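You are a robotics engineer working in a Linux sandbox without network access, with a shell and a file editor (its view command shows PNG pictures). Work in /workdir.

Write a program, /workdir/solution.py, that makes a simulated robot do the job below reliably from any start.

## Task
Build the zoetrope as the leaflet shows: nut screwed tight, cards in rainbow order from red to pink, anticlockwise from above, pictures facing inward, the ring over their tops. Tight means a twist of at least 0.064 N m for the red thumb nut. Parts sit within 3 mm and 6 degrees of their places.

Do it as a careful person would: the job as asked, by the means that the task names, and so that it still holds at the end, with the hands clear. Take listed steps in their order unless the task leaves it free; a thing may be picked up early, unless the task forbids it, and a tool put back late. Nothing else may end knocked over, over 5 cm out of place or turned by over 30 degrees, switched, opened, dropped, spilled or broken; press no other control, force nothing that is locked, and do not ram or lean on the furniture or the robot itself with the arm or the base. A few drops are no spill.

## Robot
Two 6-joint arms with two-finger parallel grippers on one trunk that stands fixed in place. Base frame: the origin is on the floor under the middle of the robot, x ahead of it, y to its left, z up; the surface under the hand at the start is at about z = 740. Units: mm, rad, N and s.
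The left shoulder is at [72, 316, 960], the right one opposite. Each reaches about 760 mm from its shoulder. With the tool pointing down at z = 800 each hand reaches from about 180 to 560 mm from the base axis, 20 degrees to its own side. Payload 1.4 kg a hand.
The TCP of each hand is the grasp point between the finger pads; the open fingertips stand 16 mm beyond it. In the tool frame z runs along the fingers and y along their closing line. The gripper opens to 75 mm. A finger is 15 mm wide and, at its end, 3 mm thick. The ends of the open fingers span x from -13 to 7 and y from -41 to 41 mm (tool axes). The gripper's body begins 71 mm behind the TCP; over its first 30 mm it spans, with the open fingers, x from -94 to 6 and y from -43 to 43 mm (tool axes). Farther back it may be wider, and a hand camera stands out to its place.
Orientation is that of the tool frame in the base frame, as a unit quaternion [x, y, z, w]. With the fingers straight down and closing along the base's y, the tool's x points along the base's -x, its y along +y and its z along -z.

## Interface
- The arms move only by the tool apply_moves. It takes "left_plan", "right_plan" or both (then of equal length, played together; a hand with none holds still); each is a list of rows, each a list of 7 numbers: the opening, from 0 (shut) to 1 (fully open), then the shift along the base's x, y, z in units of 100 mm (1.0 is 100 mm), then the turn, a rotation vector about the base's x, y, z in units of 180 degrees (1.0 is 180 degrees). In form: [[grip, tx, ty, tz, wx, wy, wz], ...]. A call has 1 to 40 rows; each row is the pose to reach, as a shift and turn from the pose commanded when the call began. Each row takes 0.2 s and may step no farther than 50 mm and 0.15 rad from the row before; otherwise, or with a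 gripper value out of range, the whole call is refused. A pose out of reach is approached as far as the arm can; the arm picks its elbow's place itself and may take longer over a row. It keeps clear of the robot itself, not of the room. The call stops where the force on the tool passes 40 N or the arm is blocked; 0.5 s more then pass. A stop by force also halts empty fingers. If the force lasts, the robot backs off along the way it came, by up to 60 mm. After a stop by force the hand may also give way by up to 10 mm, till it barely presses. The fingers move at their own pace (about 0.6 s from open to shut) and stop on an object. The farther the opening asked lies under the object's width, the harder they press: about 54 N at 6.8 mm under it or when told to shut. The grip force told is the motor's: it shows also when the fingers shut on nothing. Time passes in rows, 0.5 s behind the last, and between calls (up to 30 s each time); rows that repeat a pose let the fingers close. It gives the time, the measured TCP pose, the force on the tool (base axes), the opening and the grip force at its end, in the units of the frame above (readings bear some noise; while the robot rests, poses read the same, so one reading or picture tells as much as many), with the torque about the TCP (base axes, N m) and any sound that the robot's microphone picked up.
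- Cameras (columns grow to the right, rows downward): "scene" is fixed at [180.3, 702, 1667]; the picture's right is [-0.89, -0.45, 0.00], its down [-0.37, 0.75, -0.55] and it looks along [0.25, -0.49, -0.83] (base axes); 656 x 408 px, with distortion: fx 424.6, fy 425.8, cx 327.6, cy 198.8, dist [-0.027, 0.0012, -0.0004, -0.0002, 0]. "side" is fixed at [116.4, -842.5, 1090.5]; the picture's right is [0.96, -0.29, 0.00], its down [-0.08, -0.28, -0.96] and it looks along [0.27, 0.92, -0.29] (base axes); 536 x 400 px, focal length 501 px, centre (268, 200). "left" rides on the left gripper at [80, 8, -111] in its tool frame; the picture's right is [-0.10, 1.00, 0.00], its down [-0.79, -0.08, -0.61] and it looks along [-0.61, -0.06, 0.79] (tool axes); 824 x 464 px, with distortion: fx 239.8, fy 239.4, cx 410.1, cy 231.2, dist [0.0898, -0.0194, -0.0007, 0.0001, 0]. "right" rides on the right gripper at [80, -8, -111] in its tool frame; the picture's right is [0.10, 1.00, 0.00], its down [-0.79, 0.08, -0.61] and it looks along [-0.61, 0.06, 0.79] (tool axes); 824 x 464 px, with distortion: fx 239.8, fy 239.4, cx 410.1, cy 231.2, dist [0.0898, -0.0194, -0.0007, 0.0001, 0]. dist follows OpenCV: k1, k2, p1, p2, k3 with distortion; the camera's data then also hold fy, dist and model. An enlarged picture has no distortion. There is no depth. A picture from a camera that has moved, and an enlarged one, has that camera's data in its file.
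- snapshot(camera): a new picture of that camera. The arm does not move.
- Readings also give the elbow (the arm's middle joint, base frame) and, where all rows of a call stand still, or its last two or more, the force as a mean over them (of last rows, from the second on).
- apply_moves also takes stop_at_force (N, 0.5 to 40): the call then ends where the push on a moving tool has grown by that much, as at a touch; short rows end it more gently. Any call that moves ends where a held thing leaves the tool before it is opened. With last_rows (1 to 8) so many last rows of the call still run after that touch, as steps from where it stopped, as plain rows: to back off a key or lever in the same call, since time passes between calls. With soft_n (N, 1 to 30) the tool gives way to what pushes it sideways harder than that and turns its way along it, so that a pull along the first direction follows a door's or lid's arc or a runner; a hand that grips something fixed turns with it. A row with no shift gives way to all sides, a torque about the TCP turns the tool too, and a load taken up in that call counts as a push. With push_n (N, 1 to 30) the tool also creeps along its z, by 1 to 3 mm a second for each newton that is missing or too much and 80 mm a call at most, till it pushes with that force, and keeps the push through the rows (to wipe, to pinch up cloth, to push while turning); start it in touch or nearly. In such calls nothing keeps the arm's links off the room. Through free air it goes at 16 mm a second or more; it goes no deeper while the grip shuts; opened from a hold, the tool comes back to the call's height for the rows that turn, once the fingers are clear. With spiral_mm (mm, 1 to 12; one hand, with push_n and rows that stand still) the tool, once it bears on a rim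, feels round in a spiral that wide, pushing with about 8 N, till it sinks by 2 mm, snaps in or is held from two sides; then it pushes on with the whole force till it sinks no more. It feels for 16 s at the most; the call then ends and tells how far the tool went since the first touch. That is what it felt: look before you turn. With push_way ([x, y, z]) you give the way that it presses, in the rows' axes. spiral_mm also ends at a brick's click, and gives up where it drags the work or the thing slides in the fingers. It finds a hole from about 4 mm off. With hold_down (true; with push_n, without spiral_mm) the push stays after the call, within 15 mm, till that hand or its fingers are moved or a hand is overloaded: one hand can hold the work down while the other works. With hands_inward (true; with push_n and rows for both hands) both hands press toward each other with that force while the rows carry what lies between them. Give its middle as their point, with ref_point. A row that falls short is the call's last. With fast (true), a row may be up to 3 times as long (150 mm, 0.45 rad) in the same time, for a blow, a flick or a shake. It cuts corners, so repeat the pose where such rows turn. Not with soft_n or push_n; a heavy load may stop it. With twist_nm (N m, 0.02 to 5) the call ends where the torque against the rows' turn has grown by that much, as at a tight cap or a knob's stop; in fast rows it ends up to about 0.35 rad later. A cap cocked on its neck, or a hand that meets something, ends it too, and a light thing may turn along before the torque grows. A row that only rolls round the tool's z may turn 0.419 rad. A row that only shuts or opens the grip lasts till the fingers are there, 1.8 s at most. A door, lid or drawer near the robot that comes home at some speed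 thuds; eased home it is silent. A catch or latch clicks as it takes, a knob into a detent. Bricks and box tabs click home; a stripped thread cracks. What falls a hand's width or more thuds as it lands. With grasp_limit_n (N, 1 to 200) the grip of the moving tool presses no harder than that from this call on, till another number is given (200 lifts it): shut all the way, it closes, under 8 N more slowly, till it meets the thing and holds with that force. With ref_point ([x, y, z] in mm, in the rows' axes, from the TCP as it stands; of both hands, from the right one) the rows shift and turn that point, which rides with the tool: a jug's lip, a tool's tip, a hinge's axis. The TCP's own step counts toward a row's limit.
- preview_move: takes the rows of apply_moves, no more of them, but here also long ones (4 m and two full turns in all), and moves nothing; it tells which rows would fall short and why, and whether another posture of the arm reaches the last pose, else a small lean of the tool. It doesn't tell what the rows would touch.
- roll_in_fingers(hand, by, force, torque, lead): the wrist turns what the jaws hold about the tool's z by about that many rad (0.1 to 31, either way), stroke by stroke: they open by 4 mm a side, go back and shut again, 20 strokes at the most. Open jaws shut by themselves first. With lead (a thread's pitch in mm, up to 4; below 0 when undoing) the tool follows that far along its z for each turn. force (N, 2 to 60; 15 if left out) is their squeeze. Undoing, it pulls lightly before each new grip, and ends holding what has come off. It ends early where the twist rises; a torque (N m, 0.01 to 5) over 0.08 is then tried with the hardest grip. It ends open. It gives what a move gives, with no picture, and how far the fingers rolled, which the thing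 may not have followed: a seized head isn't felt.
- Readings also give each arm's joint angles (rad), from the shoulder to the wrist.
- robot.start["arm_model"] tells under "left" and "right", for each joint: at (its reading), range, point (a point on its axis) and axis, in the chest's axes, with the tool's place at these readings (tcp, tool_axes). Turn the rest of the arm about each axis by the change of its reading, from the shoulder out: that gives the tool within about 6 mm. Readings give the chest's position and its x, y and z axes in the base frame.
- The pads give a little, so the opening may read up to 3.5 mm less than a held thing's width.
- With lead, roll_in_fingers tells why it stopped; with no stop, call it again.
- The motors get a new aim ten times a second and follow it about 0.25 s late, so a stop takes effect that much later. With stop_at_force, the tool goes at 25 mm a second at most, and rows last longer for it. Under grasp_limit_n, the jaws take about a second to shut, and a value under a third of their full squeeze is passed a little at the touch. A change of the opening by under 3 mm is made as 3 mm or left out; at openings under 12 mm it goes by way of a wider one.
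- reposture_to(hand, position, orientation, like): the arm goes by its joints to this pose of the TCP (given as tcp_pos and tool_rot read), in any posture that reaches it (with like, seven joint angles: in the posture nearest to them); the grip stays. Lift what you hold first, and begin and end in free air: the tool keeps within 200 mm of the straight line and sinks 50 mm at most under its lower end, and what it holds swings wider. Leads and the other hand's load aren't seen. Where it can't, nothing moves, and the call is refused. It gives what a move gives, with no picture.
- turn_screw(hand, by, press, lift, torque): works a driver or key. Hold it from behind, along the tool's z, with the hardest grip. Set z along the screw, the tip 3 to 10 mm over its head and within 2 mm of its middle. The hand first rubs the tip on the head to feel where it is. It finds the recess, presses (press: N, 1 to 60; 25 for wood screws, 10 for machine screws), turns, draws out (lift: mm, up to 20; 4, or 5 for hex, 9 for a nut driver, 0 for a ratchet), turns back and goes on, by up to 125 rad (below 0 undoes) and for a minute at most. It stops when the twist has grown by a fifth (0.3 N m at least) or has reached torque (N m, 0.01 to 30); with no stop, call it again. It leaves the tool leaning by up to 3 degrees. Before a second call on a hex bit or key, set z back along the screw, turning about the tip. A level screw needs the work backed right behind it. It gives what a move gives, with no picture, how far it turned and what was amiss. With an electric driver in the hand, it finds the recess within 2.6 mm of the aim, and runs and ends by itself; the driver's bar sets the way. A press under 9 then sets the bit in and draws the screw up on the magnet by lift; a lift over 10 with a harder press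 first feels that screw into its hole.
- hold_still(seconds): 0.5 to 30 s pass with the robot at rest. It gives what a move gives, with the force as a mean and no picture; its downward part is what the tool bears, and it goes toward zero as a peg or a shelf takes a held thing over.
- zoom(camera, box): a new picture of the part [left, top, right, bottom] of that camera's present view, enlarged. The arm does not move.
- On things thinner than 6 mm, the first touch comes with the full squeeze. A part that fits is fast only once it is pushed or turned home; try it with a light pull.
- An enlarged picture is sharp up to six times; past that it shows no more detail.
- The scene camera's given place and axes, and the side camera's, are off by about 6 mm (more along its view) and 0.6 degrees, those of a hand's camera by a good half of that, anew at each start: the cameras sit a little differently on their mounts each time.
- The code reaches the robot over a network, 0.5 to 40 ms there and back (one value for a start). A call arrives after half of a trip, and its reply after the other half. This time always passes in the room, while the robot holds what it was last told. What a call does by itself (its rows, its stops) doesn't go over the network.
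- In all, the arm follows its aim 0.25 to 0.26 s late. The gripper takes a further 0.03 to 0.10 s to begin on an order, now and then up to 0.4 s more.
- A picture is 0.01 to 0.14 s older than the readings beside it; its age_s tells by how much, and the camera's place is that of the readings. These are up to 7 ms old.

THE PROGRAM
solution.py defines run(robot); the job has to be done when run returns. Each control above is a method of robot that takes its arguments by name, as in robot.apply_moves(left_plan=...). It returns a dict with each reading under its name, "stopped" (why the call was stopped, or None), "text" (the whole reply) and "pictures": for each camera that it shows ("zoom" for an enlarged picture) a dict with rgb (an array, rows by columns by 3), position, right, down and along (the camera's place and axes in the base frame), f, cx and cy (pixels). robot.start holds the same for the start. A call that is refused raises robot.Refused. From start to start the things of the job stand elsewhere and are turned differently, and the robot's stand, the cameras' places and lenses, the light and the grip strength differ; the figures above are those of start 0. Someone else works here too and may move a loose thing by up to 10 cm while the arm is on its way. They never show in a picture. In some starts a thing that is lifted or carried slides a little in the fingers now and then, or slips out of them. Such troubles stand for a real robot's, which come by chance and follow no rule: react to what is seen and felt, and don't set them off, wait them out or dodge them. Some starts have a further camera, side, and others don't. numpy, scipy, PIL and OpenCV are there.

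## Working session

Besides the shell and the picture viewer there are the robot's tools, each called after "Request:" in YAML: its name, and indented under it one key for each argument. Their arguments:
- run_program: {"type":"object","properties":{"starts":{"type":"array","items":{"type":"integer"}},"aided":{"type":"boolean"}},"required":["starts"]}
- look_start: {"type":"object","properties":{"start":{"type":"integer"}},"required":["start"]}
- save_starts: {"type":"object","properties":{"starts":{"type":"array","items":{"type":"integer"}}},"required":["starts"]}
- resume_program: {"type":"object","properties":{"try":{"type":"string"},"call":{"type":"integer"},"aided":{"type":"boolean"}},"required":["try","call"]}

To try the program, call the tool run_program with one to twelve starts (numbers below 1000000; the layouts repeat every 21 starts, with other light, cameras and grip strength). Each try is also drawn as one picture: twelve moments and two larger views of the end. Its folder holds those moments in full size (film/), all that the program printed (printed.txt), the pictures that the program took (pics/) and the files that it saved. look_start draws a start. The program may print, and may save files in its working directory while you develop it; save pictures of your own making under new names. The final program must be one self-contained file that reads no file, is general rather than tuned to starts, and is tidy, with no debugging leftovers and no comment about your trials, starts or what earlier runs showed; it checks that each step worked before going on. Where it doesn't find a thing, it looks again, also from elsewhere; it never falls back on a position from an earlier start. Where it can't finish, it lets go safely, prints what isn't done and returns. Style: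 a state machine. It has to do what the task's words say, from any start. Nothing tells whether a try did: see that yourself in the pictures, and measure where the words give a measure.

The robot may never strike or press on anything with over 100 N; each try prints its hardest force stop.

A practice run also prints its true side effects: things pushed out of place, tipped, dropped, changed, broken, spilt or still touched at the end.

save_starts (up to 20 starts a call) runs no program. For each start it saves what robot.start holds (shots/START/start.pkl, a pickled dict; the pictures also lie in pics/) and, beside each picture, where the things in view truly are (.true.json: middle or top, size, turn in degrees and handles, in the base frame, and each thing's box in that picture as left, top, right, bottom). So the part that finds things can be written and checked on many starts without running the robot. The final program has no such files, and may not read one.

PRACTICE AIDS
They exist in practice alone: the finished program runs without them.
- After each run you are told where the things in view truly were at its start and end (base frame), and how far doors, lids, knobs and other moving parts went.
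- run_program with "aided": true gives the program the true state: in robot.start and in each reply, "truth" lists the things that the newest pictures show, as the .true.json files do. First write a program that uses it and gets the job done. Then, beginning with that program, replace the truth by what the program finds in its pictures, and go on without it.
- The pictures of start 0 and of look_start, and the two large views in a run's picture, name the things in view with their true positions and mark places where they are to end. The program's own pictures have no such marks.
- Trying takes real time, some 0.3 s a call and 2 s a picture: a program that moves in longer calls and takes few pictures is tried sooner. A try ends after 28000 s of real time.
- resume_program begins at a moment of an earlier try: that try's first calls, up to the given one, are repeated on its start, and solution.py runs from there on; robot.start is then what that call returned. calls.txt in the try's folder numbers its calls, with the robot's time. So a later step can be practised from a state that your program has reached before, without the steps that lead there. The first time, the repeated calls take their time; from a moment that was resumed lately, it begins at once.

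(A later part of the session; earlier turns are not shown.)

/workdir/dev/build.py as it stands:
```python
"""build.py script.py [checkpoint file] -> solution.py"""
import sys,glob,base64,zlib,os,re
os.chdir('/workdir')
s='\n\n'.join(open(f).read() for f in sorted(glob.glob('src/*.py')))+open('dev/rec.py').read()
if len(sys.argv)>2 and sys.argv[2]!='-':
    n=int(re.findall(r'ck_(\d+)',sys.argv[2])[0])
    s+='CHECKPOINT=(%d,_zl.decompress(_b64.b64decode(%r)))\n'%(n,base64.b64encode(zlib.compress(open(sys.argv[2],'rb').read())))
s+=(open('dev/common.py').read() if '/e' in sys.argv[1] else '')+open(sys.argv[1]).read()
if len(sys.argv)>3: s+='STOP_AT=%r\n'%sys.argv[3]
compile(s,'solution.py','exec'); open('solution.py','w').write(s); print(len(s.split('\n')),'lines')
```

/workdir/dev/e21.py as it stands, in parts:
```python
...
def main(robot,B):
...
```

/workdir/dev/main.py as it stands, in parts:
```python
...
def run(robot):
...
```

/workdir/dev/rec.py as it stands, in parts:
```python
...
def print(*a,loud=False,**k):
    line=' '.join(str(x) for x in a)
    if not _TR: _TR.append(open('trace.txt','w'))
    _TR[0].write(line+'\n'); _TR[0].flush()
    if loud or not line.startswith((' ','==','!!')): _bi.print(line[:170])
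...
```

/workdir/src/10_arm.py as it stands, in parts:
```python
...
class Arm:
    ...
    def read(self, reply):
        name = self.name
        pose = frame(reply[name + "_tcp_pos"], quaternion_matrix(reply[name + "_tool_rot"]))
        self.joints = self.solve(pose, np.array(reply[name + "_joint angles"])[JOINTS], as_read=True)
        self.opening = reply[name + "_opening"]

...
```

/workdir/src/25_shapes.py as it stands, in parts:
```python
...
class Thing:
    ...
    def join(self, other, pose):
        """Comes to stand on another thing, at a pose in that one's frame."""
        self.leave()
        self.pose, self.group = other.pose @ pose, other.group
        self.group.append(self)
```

Request:
run_program:
  starts: [0,1,5,6]

```text
start 0: the program crashed; ended at 149 s after 102 calls; force stops 0; side effects: zo collar1 is still touched; picture: runs/029_start0/film.png
truly, at the start (base frame, mm): spindle stand middle [438.0, 203.0, 797.0], turned 95.0 degrees; brass collar middle [349.0, 91.0, 746.0], turned 175.0 degrees; brass collar middle [573.0, 270.0, 746.0], turned 45.0 degrees; slotted turntable middle [531.0, -40.0, 760.0], turned -79.0 degrees; red picture card middle [380.0, 351.0, 788.0], turned 106.0 degrees; orange picture card middle [533.0, 417.0, 788.0], turned 98.0 degrees; yellow picture card middle [344.0, 478.0, 788.0], turned 106.0 degrees; green picture card middle [516.0, 547.0, 788.0], turned 98.0 degrees; teal picture card middle [542.0, 351.0, 788.0], turned 98.0 degrees; blue picture card middle [326.0, 541.0, 788.0], turned 106.0 degrees; purple picture card middle [524.0, 482.0, 788.0], turned 98.0 degrees; pink picture card middle [362.0, 414.0, 788.0], turned 106.0 degrees; black rim ring middle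 [381.0, -277.0, 748.0], turned 42.0 degrees; red thumb nut middle [542.0, 161.0, 747.0], turned 49.0 degrees; card rack middle [355.0, 446.0, 749.0], turned -74.0 degrees; card rack middle [530.0, 450.0, 749.0], turned -82.0 degrees
truly, at the end (base frame, mm): spindle stand middle [379.0, 88.0, 797.0], turned 75.0 degrees; brass collar middle [379.0, 88.0, 786.0], turned -108.0 degrees; brass collar middle [573.0, 270.0, 746.0], turned 45.0 degrees; slotted turntable middle [531.0, -40.0, 760.0], turned -79.0 degrees; red picture card middle [380.0, 351.0, 788.0], turned 106.0 degrees; orange picture card middle [533.0, 417.0, 788.0], turned 98.0 degrees; yellow picture card middle [344.0, 478.0, 788.0], turned 106.0 degrees; green picture card middle [516.0, 547.0, 788.0], turned 98.0 degrees; teal picture card middle [542.0, 351.0, 788.0], turned 98.0 degrees; blue picture card middle [326.0, 541.0, 788.0], turned 106.0 degrees; purple picture card middle [524.0, 482.0, 788.0], turned 98.0 degrees; pink picture card middle [362.0, 414.0, 788.0], turned 106.0 degrees; black rim ring middle [381.0, -277.0, 748.0], turned 42.0 degrees; red thumb nut middle [542.0, 161.0, 747.0], turned 49.0 degrees; card rack middle [355.0, 446.0, 749.0], turned -74.0 degrees; card rack middle [530.0, 450.0, 749.0], turned -82.0 degrees
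Traceback (most recent call last):
  File "solution.py", line 2183, in run
    try: job.run()
         ~~~~~~~^^
  File "solution.py", line 1533, in run
    self.step()
    ~~~~~~~~~^^
  File "solution.py", line 2175, in wrapped
    try: step(s)
         ~~~~^^^
  File "solution.py", line 1544, in step
    self.state, self.troubles = getattr(self, self.state)(), 0
                                ~~~~~~~~~~~~~~~~~~~~~~~~~^^
  File "solution.py", line 1730, in mount_lower_collar
    self.slide_on(self.loose("collar")[0], LOWER_COLLAR_SEAT)
    ~~~~~~~~~~~~~^^^^^^^^^^^^^^^^^^^^^^^^^^^^^^^^^^^^^^^^^^^^
  File "solution.py", line 1772, in slide_on
    if self.let_down(arm, seat + 3):
       ~~~~~~~~~~~~~^^^^^^^^^^^^^^^
  File "solution.py", line 2163, in g
    print('  [%d] %s ->'%(robot.n,name),np.round(r,2),'lag',difference(arm[0].aimed,arm[0].pose)[:3] if arm else '')
                                        ~~~~~~~~^^^^^
numpy._core._exceptions._UFuncOutputCastingError: Cannot cast ufunc 'multiply' output from dtype('float64') to dtype('bool') with casting rule 'same_kind'

start 1: the program crashed; ended at 162 s after 110 calls; force stops 0; side effects: zo collar2 is still touched; picture: runs/029_start1/film.png
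truly, at the start (base frame, mm): spindle stand middle [552.0, 119.0, 797.0], turned 177.0 degrees; brass collar middle [624.0, -33.0, 746.0], turned -93.0 degrees; brass collar middle [414.0, 134.0, 746.0], turned -162.0 degrees; slotted turntable middle [481.0, -64.0, 760.0], turned -73.0 degrees; red picture card middle [347.0, 228.0, 788.0], turned 75.0 degrees; orange picture card middle [566.0, 310.0, 788.0], turned 119.0 degrees; yellow picture card middle [380.0, 356.0, 788.0], turned 75.0 degrees; green picture card middle [503.0, 426.0, 788.0], turned 119.0 degrees; teal picture card middle [598.0, 252.0, 788.0], turned 119.0 degrees; blue picture card middle [397.0, 420.0, 788.0], turned 75.0 degrees; purple picture card middle [535.0, 368.0, 788.0], turned 119.0 degrees; pink picture card middle [364.0, 292.0, 788.0], turned 75.0 degrees; black rim ring middle [420.0, -278.0, 748.0], turned -87.0 degrees; red thumb nut middle [335.0, 28.0, 747.0], turned -167.0 degrees; card rack middle [373.0, 324.0, 749.0], turned -105.0 degrees; card rack middle [552.0, 339.0, 749.0], turned -61.0 degrees
truly, at the end (base frame, mm): spindle stand middle [380.0, 9.0, 797.0], turned 155.0 degrees; brass collar middle [624.0, -33.0, 746.0], turned -93.0 degrees; brass collar middle [380.0, 8.0, 788.0], turned 180.0 degrees; slotted turntable middle [524.0, -101.0, 760.0], turned -80.0 degrees; red picture card middle [347.0, 228.0, 788.0], turned 75.0 degrees; orange picture card middle [566.0, 310.0, 788.0], turned 119.0 degrees; yellow picture card middle [380.0, 356.0, 788.0], turned 75.0 degrees; green picture card middle [503.0, 426.0, 788.0], turned 119.0 degrees; teal picture card middle [598.0, 252.0, 788.0], turned 119.0 degrees; blue picture card middle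 [397.0, 420.0, 788.0], turned 75.0 degrees; purple picture card middle [535.0, 368.0, 788.0], turned 119.0 degrees; pink picture card middle [364.0, 292.0, 788.0], turned 75.0 degrees; black rim ring middle [420.0, -278.0, 748.0], turned -87.0 degrees; red thumb nut middle [349.0, 143.0, 747.0], turned -149.0 degrees; card rack middle [373.0, 324.0, 749.0], turned -105.0 degrees; card rack middle [552.0, 339.0, 749.0], turned -61.0 degrees
Traceback (most recent call last):
  File "solution.py", line 2183, in run
    try: job.run()
         ~~~~~~~^^
  File "solution.py", line 1533, in run
    self.step()
    ~~~~~~~~~^^
  File "solution.py", line 2175, in wrapped
    try: step(s)
         ~~~~^^^
  File "solution.py", line 1544, in step
    self.state, self.troubles = getattr(self, self.state)(), 0
                                ~~~~~~~~~~~~~~~~~~~~~~~~~^^
  File "solution.py", line 1730, in mount_lower_collar
    self.slide_on(self.loose("collar")[0], LOWER_COLLAR_SEAT)
    ~~~~~~~~~~~~~^^^^^^^^^^^^^^^^^^^^^^^^^^^^^^^^^^^^^^^^^^^^
  File "solution.py", line 1772, in slide_on
    if self.let_down(arm, seat + 3):
       ~~~~~~~~~~~~~^^^^^^^^^^^^^^^
  File "solution.py", line 2163, in g
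    print('  [%d] %s ->'%(robot.n,name),np.round(r,2),'lag',difference(arm[0].aimed,arm[0].pose)[:3] if arm else '')
                                        ~~~~~~~~^^^^^
numpy._core._exceptions._UFuncOutputCastingError: Cannot cast ufunc 'multiply' output from dtype('float64') to dtype('bool') with casting rule 'same_kind'

start 5: the program crashed; ended at 125 s after 89 calls; force stops 0; side effects: zo collar1 is still touched; picture: runs/029_start5/film.png
truly, at the start (base frame, mm): spindle stand middle [450.0, 196.0, 797.0], turned 158.0 degrees; brass collar middle [350.0, -11.0, 746.0], turned 118.0 degrees; brass collar middle [667.0, 42.0, 746.0], turned 88.0 degrees; slotted turntable middle [565.0, -75.0, 760.0], turned -90.0 degrees; red picture card middle [396.0, 329.0, 788.0], turned 92.0 degrees; orange picture card middle [517.0, 407.0, 788.0], turned 85.0 degrees; yellow picture card middle [391.0, 461.0, 788.0], turned 92.0 degrees; green picture card middle [530.0, 538.0, 788.0], turned 85.0 degrees; teal picture card middle [511.0, 341.0, 788.0], turned 85.0 degrees; blue picture card middle [388.0, 527.0, 788.0], turned 92.0 degrees; purple picture card middle [524.0, 472.0, 788.0], turned 85.0 degrees; pink picture card middle [393.0, 395.0, 788.0], turned 92.0 degrees; black rim ring middle [433.0, -308.0, 748.0], turned -108.0 degrees; red thumb nut middle [366.0, -69.0, 747.0], turned -59.0 degrees; card rack middle [393.0, 428.0, 749.0], turned -88.0 degrees; card rack middle [522.0, 439.0, 749.0], turned -95.0 degrees
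truly, at the end (base frame, mm): spindle stand middle [382.0, 82.0, 797.0], turned 138.0 degrees; brass collar middle [377.0, 84.0, 861.0], turned -117.0 degrees; brass collar middle [667.0, 42.0, 746.0], turned 88.0 degrees; slotted turntable middle [565.0, -75.0, 760.0], turned -90.0 degrees; red picture card middle [396.0, 329.0, 788.0], turned 92.0 degrees; orange picture card middle [517.0, 407.0, 788.0], turned 85.0 degrees; yellow picture card middle [391.0, 461.0, 788.0], turned 92.0 degrees; green picture card middle [530.0, 538.0, 788.0], turned 85.0 degrees; teal picture card middle [511.0, 341.0, 788.0], turned 85.0 degrees; blue picture card middle [388.0, 527.0, 788.0], turned 92.0 degrees; purple picture card middle [524.0, 472.0, 788.0], turned 85.0 degrees; pink picture card middle [393.0, 395.0, 788.0], turned 92.0 degrees; black rim ring middle [433.0, -308.0, 748.0], turned -108.0 degrees; red thumb nut middle [366.0, -69.0, 747.0], turned -59.0 degrees; card rack middle [393.0, 428.0, 749.0], turned -88.0 degrees; card rack middle [522.0, 439.0, 749.0], turned -95.0 degrees
Traceback (most recent call last):
numpy._core._exceptions._UFuncOutputCastingError: Cannot cast ufunc 'multiply' output from dtype('float64') to dtype('bool') with casting rule 'same_kind'

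During handling of the above exception, another exception occurred:

Traceback (most recent call last):
  File "solution.py", line 2183, in run
    try: job.run()
         ~~~~~~~^^
  File "solution.py", line 1533, in run
    self.step()
    ~~~~~~~~~^^
  File "solution.py", line 2175, in wrapped
    try: step(s)
         ~~~~^^^
  File "solution.py", line 1544, in step
    self.state, self.troubles = getattr(self, self.state)(), 0
                                ~~~~~~~~~~~~~~~~~~~~~~~~~^^
  File "solution.py", line 1730, in mount_lower_collar
    self.slide_on(self.loose("collar")[0], LOWER_COLLAR_SEAT)
    ~~~~~~~~~~~~~^^^^^^^^^^^^^^^^^^^^^^^^^^^^^^^^^^^^^^^^^^^^
  File "solution.py", line 1772, in slide_on
    if self.let_down(arm, seat + 3):
       ~~~~~~~~~~~~~^^^^^^^^^^^^^^^
  File "solution.py", line 2163, in g
    print('  [%d] %s ->'%(robot.n,name),np.round(r,2),'lag',difference(arm[0].aimed,arm[0].pose)[:3] if arm else '')
                                        ~~~~~~~~^^^^^
numpy._core._exceptions._UFuncOutputCastingError: Cannot cast ufunc 'multiply' output from dtype('float64') to dtype('bool') with casting rule 'same_kind'

start 6: the program crashed; ended at 135 s after 103 calls; force stops 0; side effects: zo collar1 is still touched; picture: runs/029_start6/film.png
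truly, at the start (base frame, mm): spindle stand middle [521.0, 53.0, 797.0], turned -99.0 degrees; brass collar middle [383.0, 201.0, 746.0], turned 81.0 degrees; brass collar middle [676.0, -275.0, 746.0], turned 158.0 degrees; slotted turntable middle [559.0, -115.0, 760.0], turned -89.0 degrees; red picture card middle [464.0, 314.0, 788.0], turned 108.0 degrees; orange picture card middle [561.0, 323.0, 788.0], turned 94.0 degrees; yellow picture card middle [424.0, 440.0, 788.0], turned 108.0 degrees; green picture card middle [551.0, 455.0, 788.0], turned 94.0 degrees; teal picture card middle [566.0, 258.0, 788.0], turned 94.0 degrees; blue picture card middle [404.0, 503.0, 788.0], turned 108.0 degrees; purple picture card middle [556.0, 389.0, 788.0], turned 94.0 degrees; pink picture card middle [444.0, 377.0, 788.0], turned 108.0 degrees; black rim ring middle [475.0, -351.0, 748.0], turned 4.0 degrees; red thumb nut middle [415.0, 77.0, 747.0], turned -90.0 degrees; card rack middle [435.0, 409.0, 749.0], turned -72.0 degrees; card rack middle [560.0, 356.0, 749.0], turned -86.0 degrees
truly, at the end (base frame, mm): spindle stand middle [381.0, 69.0, 797.0], turned -108.0 degrees; brass collar middle [380.0, 69.0, 789.0], turned 63.0 degrees; brass collar middle [676.0, -275.0, 746.0], turned 158.0 degrees; slotted turntable middle [559.0, -115.0, 760.0], turned -89.0 degrees; red picture card middle [464.0, 314.0, 788.0], turned 108.0 degrees; orange picture card middle [561.0, 323.0, 788.0], turned 94.0 degrees; yellow picture card middle [424.0, 440.0, 788.0], turned 108.0 degrees; green picture card middle [551.0, 455.0, 788.0], turned 94.0 degrees; teal picture card middle [566.0, 258.0, 788.0], turned 94.0 degrees; blue picture card middle [404.0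, 503.0, 788.0], turned 108.0 degrees; purple picture card middle [556.0, 389.0, 788.0], turned 94.0 degrees; pink picture card middle [444.0, 377.0, 788.0], turned 108.0 degrees; black rim ring middle [475.0, -351.0, 748.0], turned 4.0 degrees; red thumb nut middle [467.0, 158.0, 747.0], turned -96.0 degrees; card rack middle [560.0, 356.0, 749.0], turned -86.0 degrees; card rack middle [435.0, 409.0, 749.0], turned -72.0 degrees
Traceback (most recent call last):
  File "solution.py", line 2183, in run
    try: job.run()
         ~~~~~~~^^
  File "solution.py", line 1533, in run
    self.step()
    ~~~~~~~~~^^
  File "solution.py", line 2175, in wrapped
    try: step(s)
         ~~~~^^^
  File "solution.py", line 1544, in step
    self.state, self.troubles = getattr(self, self.state)(), 0
                                ~~~~~~~~~~~~~~~~~~~~~~~~~^^
  File "solution.py", line 1730, in mount_lower_collar
    self.slide_on(self.loose("collar")[0], LOWER_COLLAR_SEAT)
    ~~~~~~~~~~~~~^^^^^^^^^^^^^^^^^^^^^^^^^^^^^^^^^^^^^^^^^^^^
  File "solution.py", line 1772, in slide_on
    if self.let_down(arm, seat + 3):
       ~~~~~~~~~~~~~^^^^^^^^^^^^^^^
  File "solution.py", line 2163, in g
    print('  [%d] %s ->'%(robot.n,name),np.round(r,2),'lag',difference(arm[0].aimed,arm[0].pose)[:3] if arm else '')
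                                        ~~~~~~~~^^^^^
numpy._core._exceptions._UFuncOutputCastingError: Cannot cast ufunc 'multiply' output from dtype('float64') to dtype('bool') with casting rule 'same_kind'
```

```bash
cd /workdir && python3 - <<'E'
p='dev/main.py'; s=open(p).read()
s=s.replace("np.round(r,2),'lag'","round(float(r),2),'lag'")
s=s.replace("""    try: job.run()
""","""    try: job.run()
    except Exception:
        import traceback
        tb=traceback.format_exc(); print(' '+tb); _bi.print('CRASH', ' | '.join(l.strip() for l in tb.split('\\n')[-5:] if l.strip(' ~^'))[:300])
""")
open(p,'w').write(s)
E
ls runs/029_start5; for s in 0 5; do grep -v "^    [a-z]" runs/029_start$s/trace.txt | cut -c1-150; done
```

```text
calls.pkl
calls.txt
ck_0041.pkl
ck_0057.pkl
film
film.png
pics
printed.txt
solution.py
trace.txt
   [4] fit calibrate_fingers finger step [2.4  1.61 2.71] [ 0. -0. -0.] share 0.97 at [2.4  1.61 2.71]
   [24] fit calibrate_fingers finger step [-2.08  2.06  5.16] [-0. -0.  0.] share 0.89 at [-2.08  2.06  5.16]
== checkpoint 41 t=73 next: place_stand (cpu 10)
 [41 t=73] bring(collar)
 [41 t=73] pick(left, collar, tilt0)
   [43] fit look collar step [ 2.82 -2.27  0.06] [0.04 0.07 0.  ] share 1.00 at [344.62  87.86 740.06]
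   [51] fit look_at_load collar step [ 1.54 -1.27 -0.91] [0.13 0.5  0.  ] share 1.00 at [345.65  85.51 762.13]
 [51 t=87] put(left, [340. -15. 740.])
   [53] fit look_at_load collar step [-0.04  0.01  0.01] [-0.    0.34  0.  ] share 1.00 at [340.09 -14.15 761.7 ]
   [57] fit look collar step [-0.89  0.9   0.79] [0.05 0.05 0.  ] share 1.00 at [339.01 -14.82 740.79]
 [57 t=94] pick(left, stand, tilt0)
   [59] fit look stand step [ 1.67 -0.82 -2.8 ] [ 0.02 -0.04 -0.  ] share 0.93 at [433.77 198.24 737.2 ]
   [67] fit look_at_load stand step [ 1.13 -0.37  0.75] [-0.03 -0.36  0.  ] share 0.93 at [437.87 198.81 757.77]
 [67 t=107] put(left, [375.  85. 740.])
   [69] fit look_at_load stand step [ 0.15 -0.14 -0.38] [ 0.35 -0.41  0.  ] share 0.95 at [378.45  82.81 758.8 ]
   [73] fit look stand step [-1.2  -1.56 -2.03] [-0.08  0.06 -0.  ] share 1.00 at [372.59  84.39 737.97]
== checkpoint 73 t=114 next: mount_lower_collar (cpu 2)
 [73 t=114] pick(right, collar, tilt0)
   [76] fit look collar step [-0.35  1.39 -0.46] [-0.06  0.03 -0.  ] share 1.00 at [338.95 -13.38 740.33]
   [84] fit look_at_load collar step [ 0.07  0.54 -0.5 ] [-0.36  0.37  0.  ] share 1.00 at [339.58 -12.2  763.81]
 [85 t=137] hover(right, 1.28, 120.0, [0 0])
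   [86] fit look_at_load collar step [-0.05 -0.48  0.89] [ 0.08  0.03 -0.  ] share 1.00 at [373.11  83.47 867.35]
   [87] fit look stand step [-3.02  4.17 -0.66] [-0.08 -0.    0.  ] share 0.86 at [371.12  89.32 737.31]
   [91] fit look_at_load collar step [-0.   -0.   -0.01] [-0.09  0.25  0.  ] share 1.00 at [372.89  90.85 857.68]
   [92] fit look stand step [ 2.18 -1.28 -1.11] [-0.23  0.09 -0.  ] share 0.90 at [372.74  87.39 736.2 ]
   [96] fit look_at_load collar step [-0.01 -0.    0.  ] [-0.19  0.05  0.  ] share 1.00 at [374.09  88.32 857.56]
   [97] fit look stand step [0.14 0.57 0.32] [-0.17  0.06 -0.  ] share 0.95 at [373.07  87.88 736.52]
 [97 t=142] let_down(right, 43.0)
   [4] fit calibrate_fingers finger step [ 1.21 -0.84  1.18] [-0.  0.  0.] share 0.83 at [ 1.21 -0.84  1.18]
   [24] fit calibrate_fingers finger step [ 0.1  -1.65  1.64] [ 0.  0. -0.] share 0.90 at [ 0.1  -1.65  1.64]
== checkpoint 41 t=72 next: place_stand (cpu 10)
 [41 t=72] pick(left, stand, tilt0)
   [43] fit look stand step [ 1.48  1.25 -1.59] [-0.07  0.02  0.  ] share 1.00 at [442.76 199.53 738.41]
   [51] fit look_at_load stand step [ 1.12 -0.28  0.24] [-0.32 -0.33 -0.  ] share 1.00 at [446.51 197.59 760.11]
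 [51 t=83] put(left, [375.  85. 740.])
   [53] fit look_at_load stand step [ 0.03  0.11 -0.08] [-0.28 -0.3   0.  ] share 0.98 at [376.61  84.32 758.47]
   [57] fit look stand step [ 0.21 -0.85 -1.09] [-0.15  0.02 -0.  ] share 0.93 at [375.19  83.78 738.91]
== checkpoint 57 t=91 next: mount_lower_collar (cpu 1)
 [57 t=91] pick(right, collar, tilt0)
   [60] fit look collar step [ 0.84 -1.6   1.19] [-0.06  0.05  0.  ] share 1.00 at [343.   -10.69 741.19]
   [67] fit look_at_load collar step [ 0.25 -0.04 -0.53] [-0.25  0.48  0.  ] share 1.00 at [342.48 -10.36 764.15]
 [68 t=114] hover(right, 2.17, 120.0, [0 0])
   [69] fit look_at_load collar step [-0.53 -0.35  1.12] [0.02 0.12 0.  ] share 1.00 at [375.27  83.04 866.91]
   [70] fit look stand step [-3.74  1.28  0.27] [-0.06  0.16 -0.  ] share 0.93 at [372.09  86.24 739.18]
   [74] fit look_at_load collar step [-0.03 -0.01  0.04] [0.06 0.11 0.  ] share 1.00 at [371.83  85.63 857.7 ]
   [75] fit look stand step [ 0.25 -0.2  -0.01] [-0.03  0.22  0.  ] share 0.98 at [372.26  85.97 739.17]
   [79] fit look_at_load collar step [-0.03 -0.02  0.04] [0.07 0.19 0.  ] share 1.00 at [373.11  87.43 861.59]
   [80] fit look stand step [ 0.02 -0.25 -0.22] [0.01 0.21 0.  ] share 0.95 at [372.19  85.73 738.96]
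   [84] fit look_at_load collar step [-0.03 -0.02  0.04] [-0.06  0.15  0.  ] share 1.00 at [373.04  86.11 859.72]
   [85] fit look stand step [ 1.24 -0.07  0.2 ] [-0.07  0.1  -0.  ] share 0.98 at [373.33  85.24 739.15]
 [88 t=124] let_down(right, 43.0)
```

```bash
cd /workdir && python3 dev/build.py dev/main.py
```

```text
2188 lines
```

Request:
run_program:
  starts: [0,1,5,6]

```text
start 0: the program ran to its end; ended at 612 s after 445 calls; force stops 0; side effects: zo green is still touched; picture: runs/030_start0/film.png
truly, at the start (base frame, mm): spindle stand middle [438.0, 203.0, 797.0], turned 95.0 degrees; brass collar middle [349.0, 91.0, 746.0], turned 175.0 degrees; brass collar middle [573.0, 270.0, 746.0], turned 45.0 degrees; slotted turntable middle [531.0, -40.0, 760.0], turned -79.0 degrees; red picture card middle [380.0, 351.0, 788.0], turned 106.0 degrees; orange picture card middle [533.0, 417.0, 788.0], turned 98.0 degrees; yellow picture card middle [344.0, 478.0, 788.0], turned 106.0 degrees; green picture card middle [516.0, 547.0, 788.0], turned 98.0 degrees; teal picture card middle [542.0, 351.0, 788.0], turned 98.0 degrees; blue picture card middle [326.0, 541.0, 788.0], turned 106.0 degrees; purple picture card middle [524.0, 482.0, 788.0], turned 98.0 degrees; pink picture card middle [362.0, 414.0, 788.0], turned 106.0 degrees; black rim ring middle [381.0, -277.0, 748.0], turned 42.0 degrees; red thumb nut middle [542.0, 161.0, 747.0], turned 49.0 degrees; card rack middle [355.0, 446.0, 749.0], turned -74.0 degrees; card rack middle [530.0, 450.0, 749.0], turned -82.0 degrees
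truly, at the end (base frame, mm): spindle stand middle [381.0, 88.0, 797.0], turned 48.0 degrees; brass collar middle [381.0, 88.0, 786.0], turned -158.0 degrees; brass collar middle [381.0, 87.0, 838.0], turned -20.0 degrees; slotted turntable middle [381.0, 87.0, 812.0], turned -92.0 degrees; red picture card middle [380.0, 351.0, 788.0], turned 106.0 degrees; orange picture card middle [532.0, 417.0, 788.0], turned 98.0 degrees; yellow picture card middle [343.0, 477.0, 788.0], turned 106.0 degrees; green picture card middle [272.0, 515.0, 948.0], turned -134.0 degrees; teal picture card middle [356.0, 117.0, 838.0], turned -134.0 degrees; blue picture card middle [313.0, 89.0, 838.0], turned -92.0 degrees; purple picture card middle [524.0, 482.0, 787.0], turned 98.0 degrees; pink picture card middle [362.0, 414.0, 788.0], turned 106.0 degrees; black rim ring middle [381.0, -277.0, 748.0], turned 42.0 degrees; red thumb nut middle [381.0, 88.0, 852.0], turned 5.0 degrees; card rack middle [354.0, 446.0, 749.0], turned -74.0 degrees; card rack middle [529.0, 449.0, 749.0], turned -82.0 degrees
insert_card: the teal card does not stand in its slot
insert_card: the left arm cannot reach along its way
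insert_card: the left arm cannot reach its next pose
insert_card: the left arm cannot reach its next pose
insert_card: the left arm cannot reach its next pose
insert_card: the left arm cannot reach its next pose
Not done: the step 'insert_card' and those after it.

start 1: the program ran to its end; ended at 562 s after 439 calls; force stops 0; side effects: zo green is still touched; picture: runs/030_start1/film.png
truly, at the start (base frame, mm): spindle stand middle [552.0, 119.0, 797.0], turned 177.0 degrees; brass collar middle [624.0, -33.0, 746.0], turned -93.0 degrees; brass collar middle [414.0, 134.0, 746.0], turned -162.0 degrees; slotted turntable middle [481.0, -64.0, 760.0], turned -73.0 degrees; red picture card middle [347.0, 228.0, 788.0], turned 75.0 degrees; orange picture card middle [566.0, 310.0, 788.0], turned 119.0 degrees; yellow picture card middle [380.0, 356.0, 788.0], turned 75.0 degrees; green picture card middle [503.0, 426.0, 788.0], turned 119.0 degrees; teal picture card middle [598.0, 252.0, 788.0], turned 119.0 degrees; blue picture card middle [397.0, 420.0, 788.0], turned 75.0 degrees; purple picture card middle [535.0, 368.0, 788.0], turned 119.0 degrees; pink picture card middle [364.0, 292.0, 788.0], turned 75.0 degrees; black rim ring middle [420.0, -278.0, 748.0], turned -87.0 degrees; red thumb nut middle [335.0, 28.0, 747.0], turned -167.0 degrees; card rack middle [373.0, 324.0, 749.0], turned -105.0 degrees; card rack middle [552.0, 339.0, 749.0], turned -61.0 degrees
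truly, at the end (base frame, mm): spindle stand middle [384.0, 8.0, 797.0], turned 145.0 degrees; brass collar middle [384.0, 7.0, 838.0], turned -91.0 degrees; brass collar middle [384.0, 7.0, 786.0], turned 171.0 degrees; slotted turntable middle [384.0, 7.0, 812.0], turned -30.0 degrees; red picture card middle [347.0, 229.0, 788.0], turned 76.0 degrees; orange picture card middle [566.0, 309.0, 787.0], turned 118.0 degrees; yellow picture card middle [381.0, 356.0, 787.0], turned 76.0 degrees; green picture card middle [292.0, 508.0, 951.0], turned -137.0 degrees; teal picture card middle [366.0, 73.0, 838.0], turned -165.0 degrees; blue picture card middle [326.0, 41.0, 838.0], turned -120.0 degrees; purple picture card middle [535.0, 367.0, 787.0], turned 118.0 degrees; pink picture card middle [363.0, 292.0, 788.0], turned 76.0 degrees; black rim ring middle [420.0, -278.0, 748.0], turned -87.0 degrees; red thumb nut middle [384.0, 8.0, 852.0], turned -155.0 degrees; card rack middle [373.0, 324.0, 749.0], turned -104.0 degrees; card rack middle [550.0, 338.0, 749.0], turned -62.0 degrees
insert_card: the left arm cannot reach along its way
insert_card: the left arm cannot reach its next pose
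insert_card: the left arm cannot reach its next pose
insert_card: the left arm cannot reach its next pose
insert_card: the left arm cannot reach its next pose
insert_card: the left arm cannot reach its next pose
Not done: the step 'insert_card' and those after it.

start 5: the program ran to its end; ended at 363 s after 151 calls; force stops 0; side effects: none; picture: runs/030_start5/film.png
truly, at the start (base frame, mm): spindle stand middle [450.0, 196.0, 797.0], turned 158.0 degrees; brass collar middle [350.0, -11.0, 746.0], turned 118.0 degrees; brass collar middle [667.0, 42.0, 746.0], turned 88.0 degrees; slotted turntable middle [565.0, -75.0, 760.0], turned -90.0 degrees; red picture card middle [396.0, 329.0, 788.0], turned 92.0 degrees; orange picture card middle [517.0, 407.0, 788.0], turned 85.0 degrees; yellow picture card middle [391.0, 461.0, 788.0], turned 92.0 degrees; green picture card middle [530.0, 538.0, 788.0], turned 85.0 degrees; teal picture card middle [511.0, 341.0, 788.0], turned 85.0 degrees; blue picture card middle [388.0, 527.0, 788.0], turned 92.0 degrees; purple picture card middle [524.0, 472.0, 788.0], turned 85.0 degrees; pink picture card middle [393.0, 395.0, 788.0], turned 92.0 degrees; black rim ring middle [433.0, -308.0, 748.0], turned -108.0 degrees; red thumb nut middle [366.0, -69.0, 747.0], turned -59.0 degrees; card rack middle [393.0, 428.0, 749.0], turned -88.0 degrees; card rack middle [522.0, 439.0, 749.0], turned -95.0 degrees
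truly, at the end (base frame, mm): spindle stand middle [382.0, 83.0, 797.0], turned 138.0 degrees; brass collar middle [382.0, 83.0, 786.0], turned -117.0 degrees; brass collar middle [666.0, 42.0, 746.0], turned 85.0 degrees; slotted turntable middle [565.0, -75.0, 760.0], turned -90.0 degrees; red picture card middle [396.0, 329.0, 788.0], turned 92.0 degrees; orange picture card middle [517.0, 407.0, 788.0], turned 85.0 degrees; yellow picture card middle [391.0, 461.0, 788.0], turned 92.0 degrees; green picture card middle [530.0, 538.0, 788.0], turned 85.0 degrees; teal picture card middle [511.0, 341.0, 788.0], turned 85.0 degrees; blue picture card middle [388.0, 527.0, 788.0], turned 92.0 degrees; purple picture card middle [524.0, 472.0, 788.0], turned 85.0 degrees; pink picture card middle [393.0, 395.0, 788.0], turned 92.0 degrees; black rim ring middle [433.0, -308.0, 748.0], turned -108.0 degrees; red thumb nut middle [366.0, -69.0, 747.0], turned -59.0 degrees; card rack middle [393.0, 428.0, 749.0], turned -88.0 degrees; card rack middle [522.0, 439.0, 749.0], turned -95.0 degrees
make_room: the collar cannot be set down
make_room: the collar was not where it had been
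make_room: the collar was not where it had been
make_room: the collar was not where it had been
make_room: the collar was not where it had been
make_room: the collar was not where it had been
Not done: the step 'make_room' and those after it.

start 6: the program ran to its end; ended at 270 s after 169 calls; force stops 0; side effects: none; picture: runs/030_start6/film.png
truly, at the start (base frame, mm): spindle stand middle [521.0, 53.0, 797.0], turned -99.0 degrees; brass collar middle [383.0, 201.0, 746.0], turned 81.0 degrees; brass collar middle [676.0, -275.0, 746.0], turned 158.0 degrees; slotted turntable middle [559.0, -115.0, 760.0], turned -89.0 degrees; red picture card middle [464.0, 314.0, 788.0], turned 108.0 degrees; orange picture card middle [561.0, 323.0, 788.0], turned 94.0 degrees; yellow picture card middle [424.0, 440.0, 788.0], turned 108.0 degrees; green picture card middle [551.0, 455.0, 788.0], turned 94.0 degrees; teal picture card middle [566.0, 258.0, 788.0], turned 94.0 degrees; blue picture card middle [404.0, 503.0, 788.0], turned 108.0 degrees; purple picture card middle [556.0, 389.0, 788.0], turned 94.0 degrees; pink picture card middle [444.0, 377.0, 788.0], turned 108.0 degrees; black rim ring middle [475.0, -351.0, 748.0], turned 4.0 degrees; red thumb nut middle [415.0, 77.0, 747.0], turned -90.0 degrees; card rack middle [435.0, 409.0, 749.0], turned -72.0 degrees; card rack middle [560.0, 356.0, 749.0], turned -86.0 degrees
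truly, at the end (base frame, mm): spindle stand middle [381.0, 70.0, 797.0], turned -108.0 degrees; brass collar middle [381.0, 70.0, 786.0], turned 61.0 degrees; brass collar middle [676.0, -276.0, 746.0], turned 158.0 degrees; slotted turntable middle [381.0, 70.0, 812.0], turned -60.0 degrees; red picture card middle [464.0, 314.0, 788.0], turned 108.0 degrees; orange picture card middle [561.0, 323.0, 788.0], turned 94.0 degrees; yellow picture card middle [424.0, 440.0, 788.0], turned 108.0 degrees; green picture card middle [551.0, 455.0, 788.0], turned 94.0 degrees; teal picture card middle [566.0, 258.0, 788.0], turned 94.0 degrees; blue picture card middle [404.0, 503.0, 788.0], turned 108.0 degrees; purple picture card middle [556.0, 389.0, 788.0], turned 94.0 degrees; pink picture card middle [444.0, 377.0, 788.0], turned 108.0 degrees; black rim ring middle [475.0, -351.0, 748.0], turned 4.0 degrees; red thumb nut middle [467.0, 159.0, 747.0], turned -96.0 degrees; card rack middle [435.0, 409.0, 749.0], turned -72.0 degrees; card rack middle [560.0, 356.0, 749.0], turned -86.0 degrees
make_room: the collar cannot be set down
make_room: the collar is not to be seen
mount_upper_collar: the right arm cannot reach its next pose
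mount_upper_collar: the right arm cannot reach its next pose
mount_upper_collar: the right arm cannot reach its next pose
mount_upper_collar: the right arm cannot reach its next pose
mount_upper_collar: the right arm cannot reach its next pose
mount_upper_collar: the right arm cannot reach its next pose
Not done: the step 'mount_upper_collar' and those after it.
```

```bash
cd /workdir && grep -v "^    [a-z]" runs/030_start0/trace.txt | sed -n '20,400p' | cut -c1-135 | sed 's/fit //; s/step //; s/share //' | awk 'NR>18' | head -150
```

```text
 [111 t=152] pick(right, turntable, tilt20)
   [113] look turntable [ 3.96 -4.29 -0.12] [-0.22  0.37 -0.  ] 1.00 at [524.59 -46.88 739.88]
   [120] look_at_load turntable [ 0.1  -0.08  0.6 ] [-0.07  0.14 -0.  ] 0.97 at [523.98 -47.36 763.22]
 [121 t=170] hover(right, 0.38, 120.0, [0 0])
   [122] look_at_load turntable [0.   0.06 0.02] [ 0.02 -0.07  0.  ] 0.88 at [373.98  87.13 862.66]
   [123] look stand [ 3.27 -1.49 -0.26] [-0.01 -0.01 -0.  ] 0.90 at [376.86  85.82 737.8 ]
   [127] look_at_load turntable [-0.   -0.02  0.  ] [ 0.01  0.02 -0.  ] 0.88 at [377.98  86.15 858.01]
   [128] look stand [ 0.03  0.22 -0.9 ] [ 0.02 -0.01 -0.  ] 0.88 at [376.97  86.02 736.9 ]
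   [132] look_at_load turntable [-0.01 -0.    0.01] [-0.01  0.01  0.  ] 0.88 at [376.09  86.1  857.01]
   [133] look stand [-1.02  0.57  0.37] [-0.01  0.02  0.  ] 0.89 at [376.19  86.89 737.27]
   [137] look_at_load turntable [-0.    0.01 -0.  ] [ 0.03 -0.01 -0.  ] 0.90 at [375.54  85.66 855.5 ]
   [138] look stand [-0.3  -0.09  0.15] [0.   0.01 0.  ] 0.90 at [375.88  86.91 737.42]
 [141 t=179] let_down(right, 55.0)
  [146] let_down -> 1.0 lag [-0.26 -1.62 -1.01]
 [148 t=188] is_seated(right, turntable)
   [149] look turntable [ 0.08 -0.64  3.  ] [-0.27  0.45  0.  ] 1.00 at [375.75  86.28 792.42]
   [149] fit_slots slot [ 0.05  0.05 -0.26] [-0.09  0.16 -0.32] 1.00 at [375.81  86.32 792.16]
  [149] is_seated -> 1.0 lag [ 0.48 -0.15 -1.13]
== checkpoint 149 t=188 next: mount_upper_collar (cpu 1)
 [149 t=188] pick(left, collar, tilt10)
   [152] look collar [ 1.57  1.68 -1.73] [ 0.05  0.06 -0.  ] 1.00 at [568.78 266.95 738.27]
   [160] look_at_load collar [ 1.09 -0.05  0.52] [-0.16  0.63  0.  ] 1.00 at [569.48 267.12 762.43]
 [161 t=211] hover(left, -0.53, 120.0, [0 0])
   [162] look_at_load collar [ 0.02 -0.   -0.01] [ 0.03 -0.1   0.  ] 1.00 at [376.04  88.56 868.54]
   [163] look turntable [-0.61 -1.07  0.51] [-0.08  0.24  0.  ] 1.00 at [374.97  85.41 792.67]
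   [163] fit_slots slot [ 0.1   0.02 -0.35] [0.04 0.25 0.  ] 0.99 at [375.07  85.41 792.32]
   [167] look_at_load collar [ 0.01 -0.01 -0.02] [-0.12  0.11 -0.  ] 1.00 at [375.28  85.35 859.86]
   [168] look turntable [ 0.09 -0.18  0.61] [-0.11  0.25  0.  ] 1.00 at [375.12  85.21 792.93]
   [168] fit_slots slot [ 0.08  0.01 -0.34] [ 0.04  0.22 -0.  ] 1.00 at [375.2   85.21 792.59]
 [168 t=214] let_down(left, 95.0)
  [171] let_down -> 1.0 lag [0.69 0.38 0.79]
 [173 t=220] is_seated(left, collar)
   [174] look turntable [-0.08  0.09  0.25] [-0.11  0.3   0.  ] 1.00 at [375.14  85.32 792.84]
   [174] fit_slots slot [ 0.08  0.01 -0.34] [ 0.04  0.2  -0.01] 0.99 at [375.23  85.3  792.5 ]
   [175] is_seated collar [-0.09  0.1  -0.65] [-0.  0.  0.] 1.00 at [375.5   85.39 831.84]
  [175] is_seated -> 1.0 lag [-0.33  0.17 -0.82]
== checkpoint 175 t=220 next: start_nut (cpu 1)
 [175 t=220] pick(left, nut, tilt0)
   [177] look nut [ 1.   -0.71  0.21] [ 0.03 -0.07 -0.  ] 0.88 at [535.46 155.93 740.21]
   [185] look_at_load nut [ 1.84  1.87 -0.87] [ 0.26 -0.09  0.  ] 0.96 at [537.2  156.95 763.78]
 [186 t=237] hover(left, -0.3, 118.0, [0 0])
   [187] look_at_load nut [-0.26 -0.17  0.37] [0.22 0.2  0.  ] 0.90 at [375.34  85.53 869.71]
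   [188] look turntable [-0.53 -1.02  1.24] [-0.04  0.3  -0.  ] 1.00 at [374.49  84.43 793.74]
   [188] fit_slots slot [ 0.13  0.04 -0.32] [-0.04  0.25 -0.03] 0.95 at [374.62  84.44 793.42]
   [192] look_at_load nut [ 0.12  0.14 -0.19] [ 0.53 -0.07  0.  ] 0.92 at [376.23  84.01 858.37]
   [193] look turntable [ 0.13 -0.25 -0.11] [-0.06  0.29 -0.  ] 1.00 at [374.69  84.17 793.31]
   [193] fit_slots slot [ 0.09  0.03 -0.27] [-0.11  0.3   0.05] 0.96 at [374.78  84.18 793.04]
   [197] look_at_load nut [-0.05 -0.03  0.15] [ 0.5  -0.55  0.  ] 0.94 at [374.34  84.32 857.75]
   [198] look turntable [0.47 1.02 0.34] [-0.06  0.27 -0.  ] 1.00 at [375.47  85.07 793.38]
   [198] fit_slots slot [ 0.11  0.05 -0.25] [-0.12  0.3   0.19] 0.96 at [375.59  85.1  793.12]
   [202] look_at_load nut [ 0.27  0.22 -0.4 ] [ 0.34 -0.43  0.  ] 0.92 at [376.12  85.37 859.03]
   [203] look turntable [-0.5   0.24  0.22] [-0.05  0.34  0.  ] 1.00 at [375.16  85.44 793.35]
   [203] fit_slots slot [ 0.11  0.03 -0.33] [-0.09  0.29 -0.02] 0.95 at [375.27  85.44 793.02]
   [206] look_at_load nut [-0.21 -0.06  0.62] [-0.58  0.33 -0.  ] 0.75 at [376.31  85.36 849.99]
   [207] look turntable [-0.32 -0.04 -0.42] [-0.11  0.5  -0.  ] 1.00 at [374.95  85.47 792.6 ]
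   [207] fit_slots slot [ 0.01 -0.1  -0.5 ] [-0.07  0.11 -0.35] 0.98 at [374.94  85.37 792.1 ]
== checkpoint 207 t=253 next: tighten_nut (cpu 2)
 [207 t=253] stroke(left, 3.63)
  [212] stroke -> 0.0 lag [ 0.52 -0.59  0.97]
 [212 t=267] nut_height(left)
   [213] look turntable [ 0.58 -0.55  0.47] [-0.15  0.49  0.  ] 1.00 at [375.39  84.71 792.58]
   [213] fit_slots slot [ 0.01 -0.11 -0.53] [-0.03  0.13 -0.31] 0.99 at [375.37  84.6  792.05]
   [214] nut_height nut [-0.26  0.14 -1.23] [0.01 0.01 0.  ] 0.80 at [375.79  84.82 848.97]
  [214] nut_height -> 108.93 lag [ 0.52 -0.59  0.97]
 [214 t=267] stroke(left, 3.63)
  [219] stroke -> 0.0 lag [0.21 0.7  1.77]
 [219 t=281] nut_height(left)
   [220] look turntable [0.09 0.92 0.5 ] [-0.2   0.46 -0.  ] 1.00 at [375.67  85.48 792.54]
   [220] fit_slots slot [ 0.01 -0.1  -0.52] [-0.03  0.14  0.1 ] 0.99 at [375.65  85.38 792.02]
   [221] nut_height nut [-0.19  0.39 -0.34] [-0.01  0.01  0.  ] 0.83 at [376.18  85.9  848.61]
  [221] nut_height -> 108.59 lag [0.21 0.7  1.77]
 [221 t=281] stroke(left, 3.63)
  [226] stroke -> 0.0 lag [-1.86 -1.43  1.34]
 [226 t=295] nut_height(left)
   [227] look turntable [-0.73 -0.55  0.45] [-0.17  0.44  0.  ] 1.00 at [374.82  85.01 792.47]
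   [227] fit_slots slot [ 0.02 -0.1  -0.55] [-0.06  0.16 -0.15] 0.99 at [374.81  84.91 791.92]
   [228] nut_height nut [-0.06  0.55 -0.34] [-0.01  0.01 -0.  ] 0.84 at [375.5   85.54 848.17]
  [228] nut_height -> 108.26 lag [-1.86 -1.43  1.34]
 [228 t=295] stroke(left, 3.63)
  [233] stroke -> 0.0 lag [ 0.09 -0.16  1.96]
 [233 t=309] nut_height(left)
   [234] look turntable [0.03 0.57 0.46] [-0.2   0.46  0.  ] 1.00 at [374.97  85.45 792.38]
   [234] fit_slots slot [ 0.02 -0.11 -0.5 ] [-0.03  0.17  0.08] 0.99 at [374.96  85.34 791.89]
   [235] nut_height nut [-0.23  0.13 -1.03] [-0.    0.01 -0.  ] 0.80 at [375.4   85.6  847.11]
  [235] nut_height -> 107.23 lag [ 0.09 -0.16  1.96]
 [235 t=309] stroke(left, 3.63)
  [240] stroke -> 0.0 lag [-0.67 -0.69  2.23]
 [240 t=323] nut_height(left)
   [241] look turntable [0.08 0.35 0.58] [-0.21  0.51  0.  ] 1.00 at [375.12  85.66 792.47]
   [241] fit_slots slot [ 0.04 -0.09 -0.51] [-0.02  0.1  -0.01] 0.99 at [375.13  85.56 791.97]
   [242] nut_height nut [-0.16  0.33 -0.37] [-0.  0. -0.] 0.72 at [375.67  85.99 846.82]
  [242] nut_height -> 106.86 lag [-0.67 -0.69  2.23]
 [242 t=323] stroke(left, 3.63)
  [247] stroke -> 0.0 lag [-1.02 -0.91  3.12]
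 [247 t=336] nut_height(left)
   [248] look turntable [-0.03  0.26  0.52] [-0.21  0.48 -0.  ] 1.00 at [375.16  85.82 792.49]
   [248] fit_slots slot [ 0.02 -0.11 -0.5 ] [-0.03  0.14 -0.05] 1.00 at [375.15  85.71 791.99]
   [249] nut_height nut [ 0.12  0.56 -0.14] [-0.02  0.02  0.  ] 0.81 at [376.02  86.32 846.71]
  [249] nut_height -> 106.72 lag [-1.02 -0.91  3.12]
 [249 t=336] stroke(left, 3.63)
  [254] stroke -> 0.0 lag [-0.94 -0.86  2.54]
 [254 t=350] nut_height(left)
   [255] look turntable [-0.17  0.37  0.33] [-0.23  0.48  0.  ] 1.00 at [375.07  86.11 792.32]
   [255] fit_slots slot [ 0.03 -0.1  -0.53] [-0.01  0.12  0.04] 0.99 at [375.07  86.01 791.79]
   [256] nut_height nut [-0.09  0.45 -0.85] [-0.01  0.01 -0.  ] 0.84 at [375.68  86.56 845.66]
  [256] nut_height -> 105.88 lag [-0.94 -0.86  2.54]
 [256 t=350] stroke(left, 3.63)
  [261] stroke -> 0.0 lag [-1.53 -1.16  3.49]
 [261 t=364] nut_height(left)
   [262] look turntable [-0.23  0.48  0.7 ] [-0.16  0.54 -0.  ] 1.00 at [374.96  86.53 792.49]
   [262] fit_slots slot [ 0.02 -0.11 -0.54] [-0.05  0.12 -0.05] 0.98 at [374.95  86.41 791.95]
   [263] nut_height nut [-0.19  0.27 -0.83] [-0.  0.  0.] 0.80 at [375.47  86.78 845.  ]
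  [263] nut_height -> 105.05 lag [-1.53 -1.16  3.49]
 [263 t=364] stroke(left, 3.63)
  [268] stroke -> 0.0 lag [-0.73 -1.34  2.75]
 [268 t=378] nut_height(left)
   [269] look turntable [-0.09 -0.35  0.62] [-0.18  0.46  0.  ] 1.00 at [374.78  86.1  792.57]
   [269] fit_slots slot [ 0.02 -0.11 -0.55] [-0.05  0.12 -0.06] 1.00 at [374.77  85.99 792.03]
   [270] nut_height nut [-0.14  0.22 -0.6 ] [0.   0.01 0.  ] 0.81 at [375.25  86.32 844.47]
  [270] nut_height -> 104.45 lag [-0.73 -1.34  2.75]
 [270 t=378] stroke(left, 0.42)
  [275] stroke -> 0.0 lag [-1.24 -1.14  3.75]
 [275 t=386] nut_height(left)
   [276] look turntable [-1.12 -2.32  0.8 ] [-0.05  0.38 -0.  ] 1.00 at [373.14  83.99 792.83]
   [276] fit_slots slot [ 0.1   0.05 -0.28] [-0.16  0.3  -0.24] 0.98 at [373.25  84.02 792.55]
   [277] nut_height nut [-0.16  0.11 -0.08] [ 0.   -0.01 -0.  ] 0.91 at [373.77  84.2  844.91]
  [277] nut_height -> 104.37 lag [-1.24 -1.14  3.75]
 [277 t=386] stroke(left, 3.63)
   [call 281] STOPPED stopped in row 21 (left hand): the torque grew by the amount asked; the commanded pose is now the measured one
  [282] stroke -> 1.0 lag [-0.01 -0.49  0.2 ]
 [282 t=397] nut_height(left)
   [283] look turntable [-1.76  0.97  0.36] [-0.16  0.39  0.  ] 1.00 at [371.77  85.37 792.91]
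   [283] fit_slots slot [ 0.12  0.03 -0.36] [-0.01  0.18  0.26] 0.99 at [371.89  85.36 792.55]
   [284] nut_height nut [-0.18 -0.03 -0.57] [ 0.01 -0.02  0.  ] 0.86 at [372.24  85.4  844.35]
  [284] nut_height -> 103.8 lag [-0.01 -0.49  0.2 ]
 [284 t=397] stroke(left, 0.42)
  [289] stroke -> 0.0 lag [-0.41 -0.75  2.37]
 [289 t=405] nut_height(left)
   [290] look turntable [-0.18 -1.25  0.44] [-0.09  0.4   0.  ] 1.00 at [371.28  84.25 792.99]
   [290] fit_slots slot [ 0.09  0.06 -0.32] [-0.14  0.29 -0.07] 0.96 at [371.38  84.27 792.67]
   [291] nut_height nut [-0.1   0.15  0.37] [-0.   -0.01 -0.  ] 0.88 at [372.    84.42 844.83]
  [291] nut_height -> 104.16 lag [-0.41 -0.75  2.37]
 [291 t=405] stroke(left, 3.63)
   [call 295] STOPPED stopped in row 4 (left hand): the torque grew by the amount asked; the commanded pose is now the measured one
  [296] stroke -> 1.0 lag [ 0.1 -0.   0. ]
 [296 t=412] nut_height(left)
   [297] look turntable [ 1.21 -0.23  0.21] [-0.12  0.45 -0.  ] 1.00 at [372.44  83.62 792.88]
   [297] fit_slots slot [ 0.09  0.08 -0.35] [-0.17  0.26 -0.26] 0.98 at [372.55  83.66 792.54]
   [298] nut_height nut [ 0.07 -0.05  0.22] [0.   0.02 0.  ] 0.84 at [373.29  83.58 844.91]
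  [298] nut_height -> 104.38 lag [ 0.1 -0.   0. ]
```

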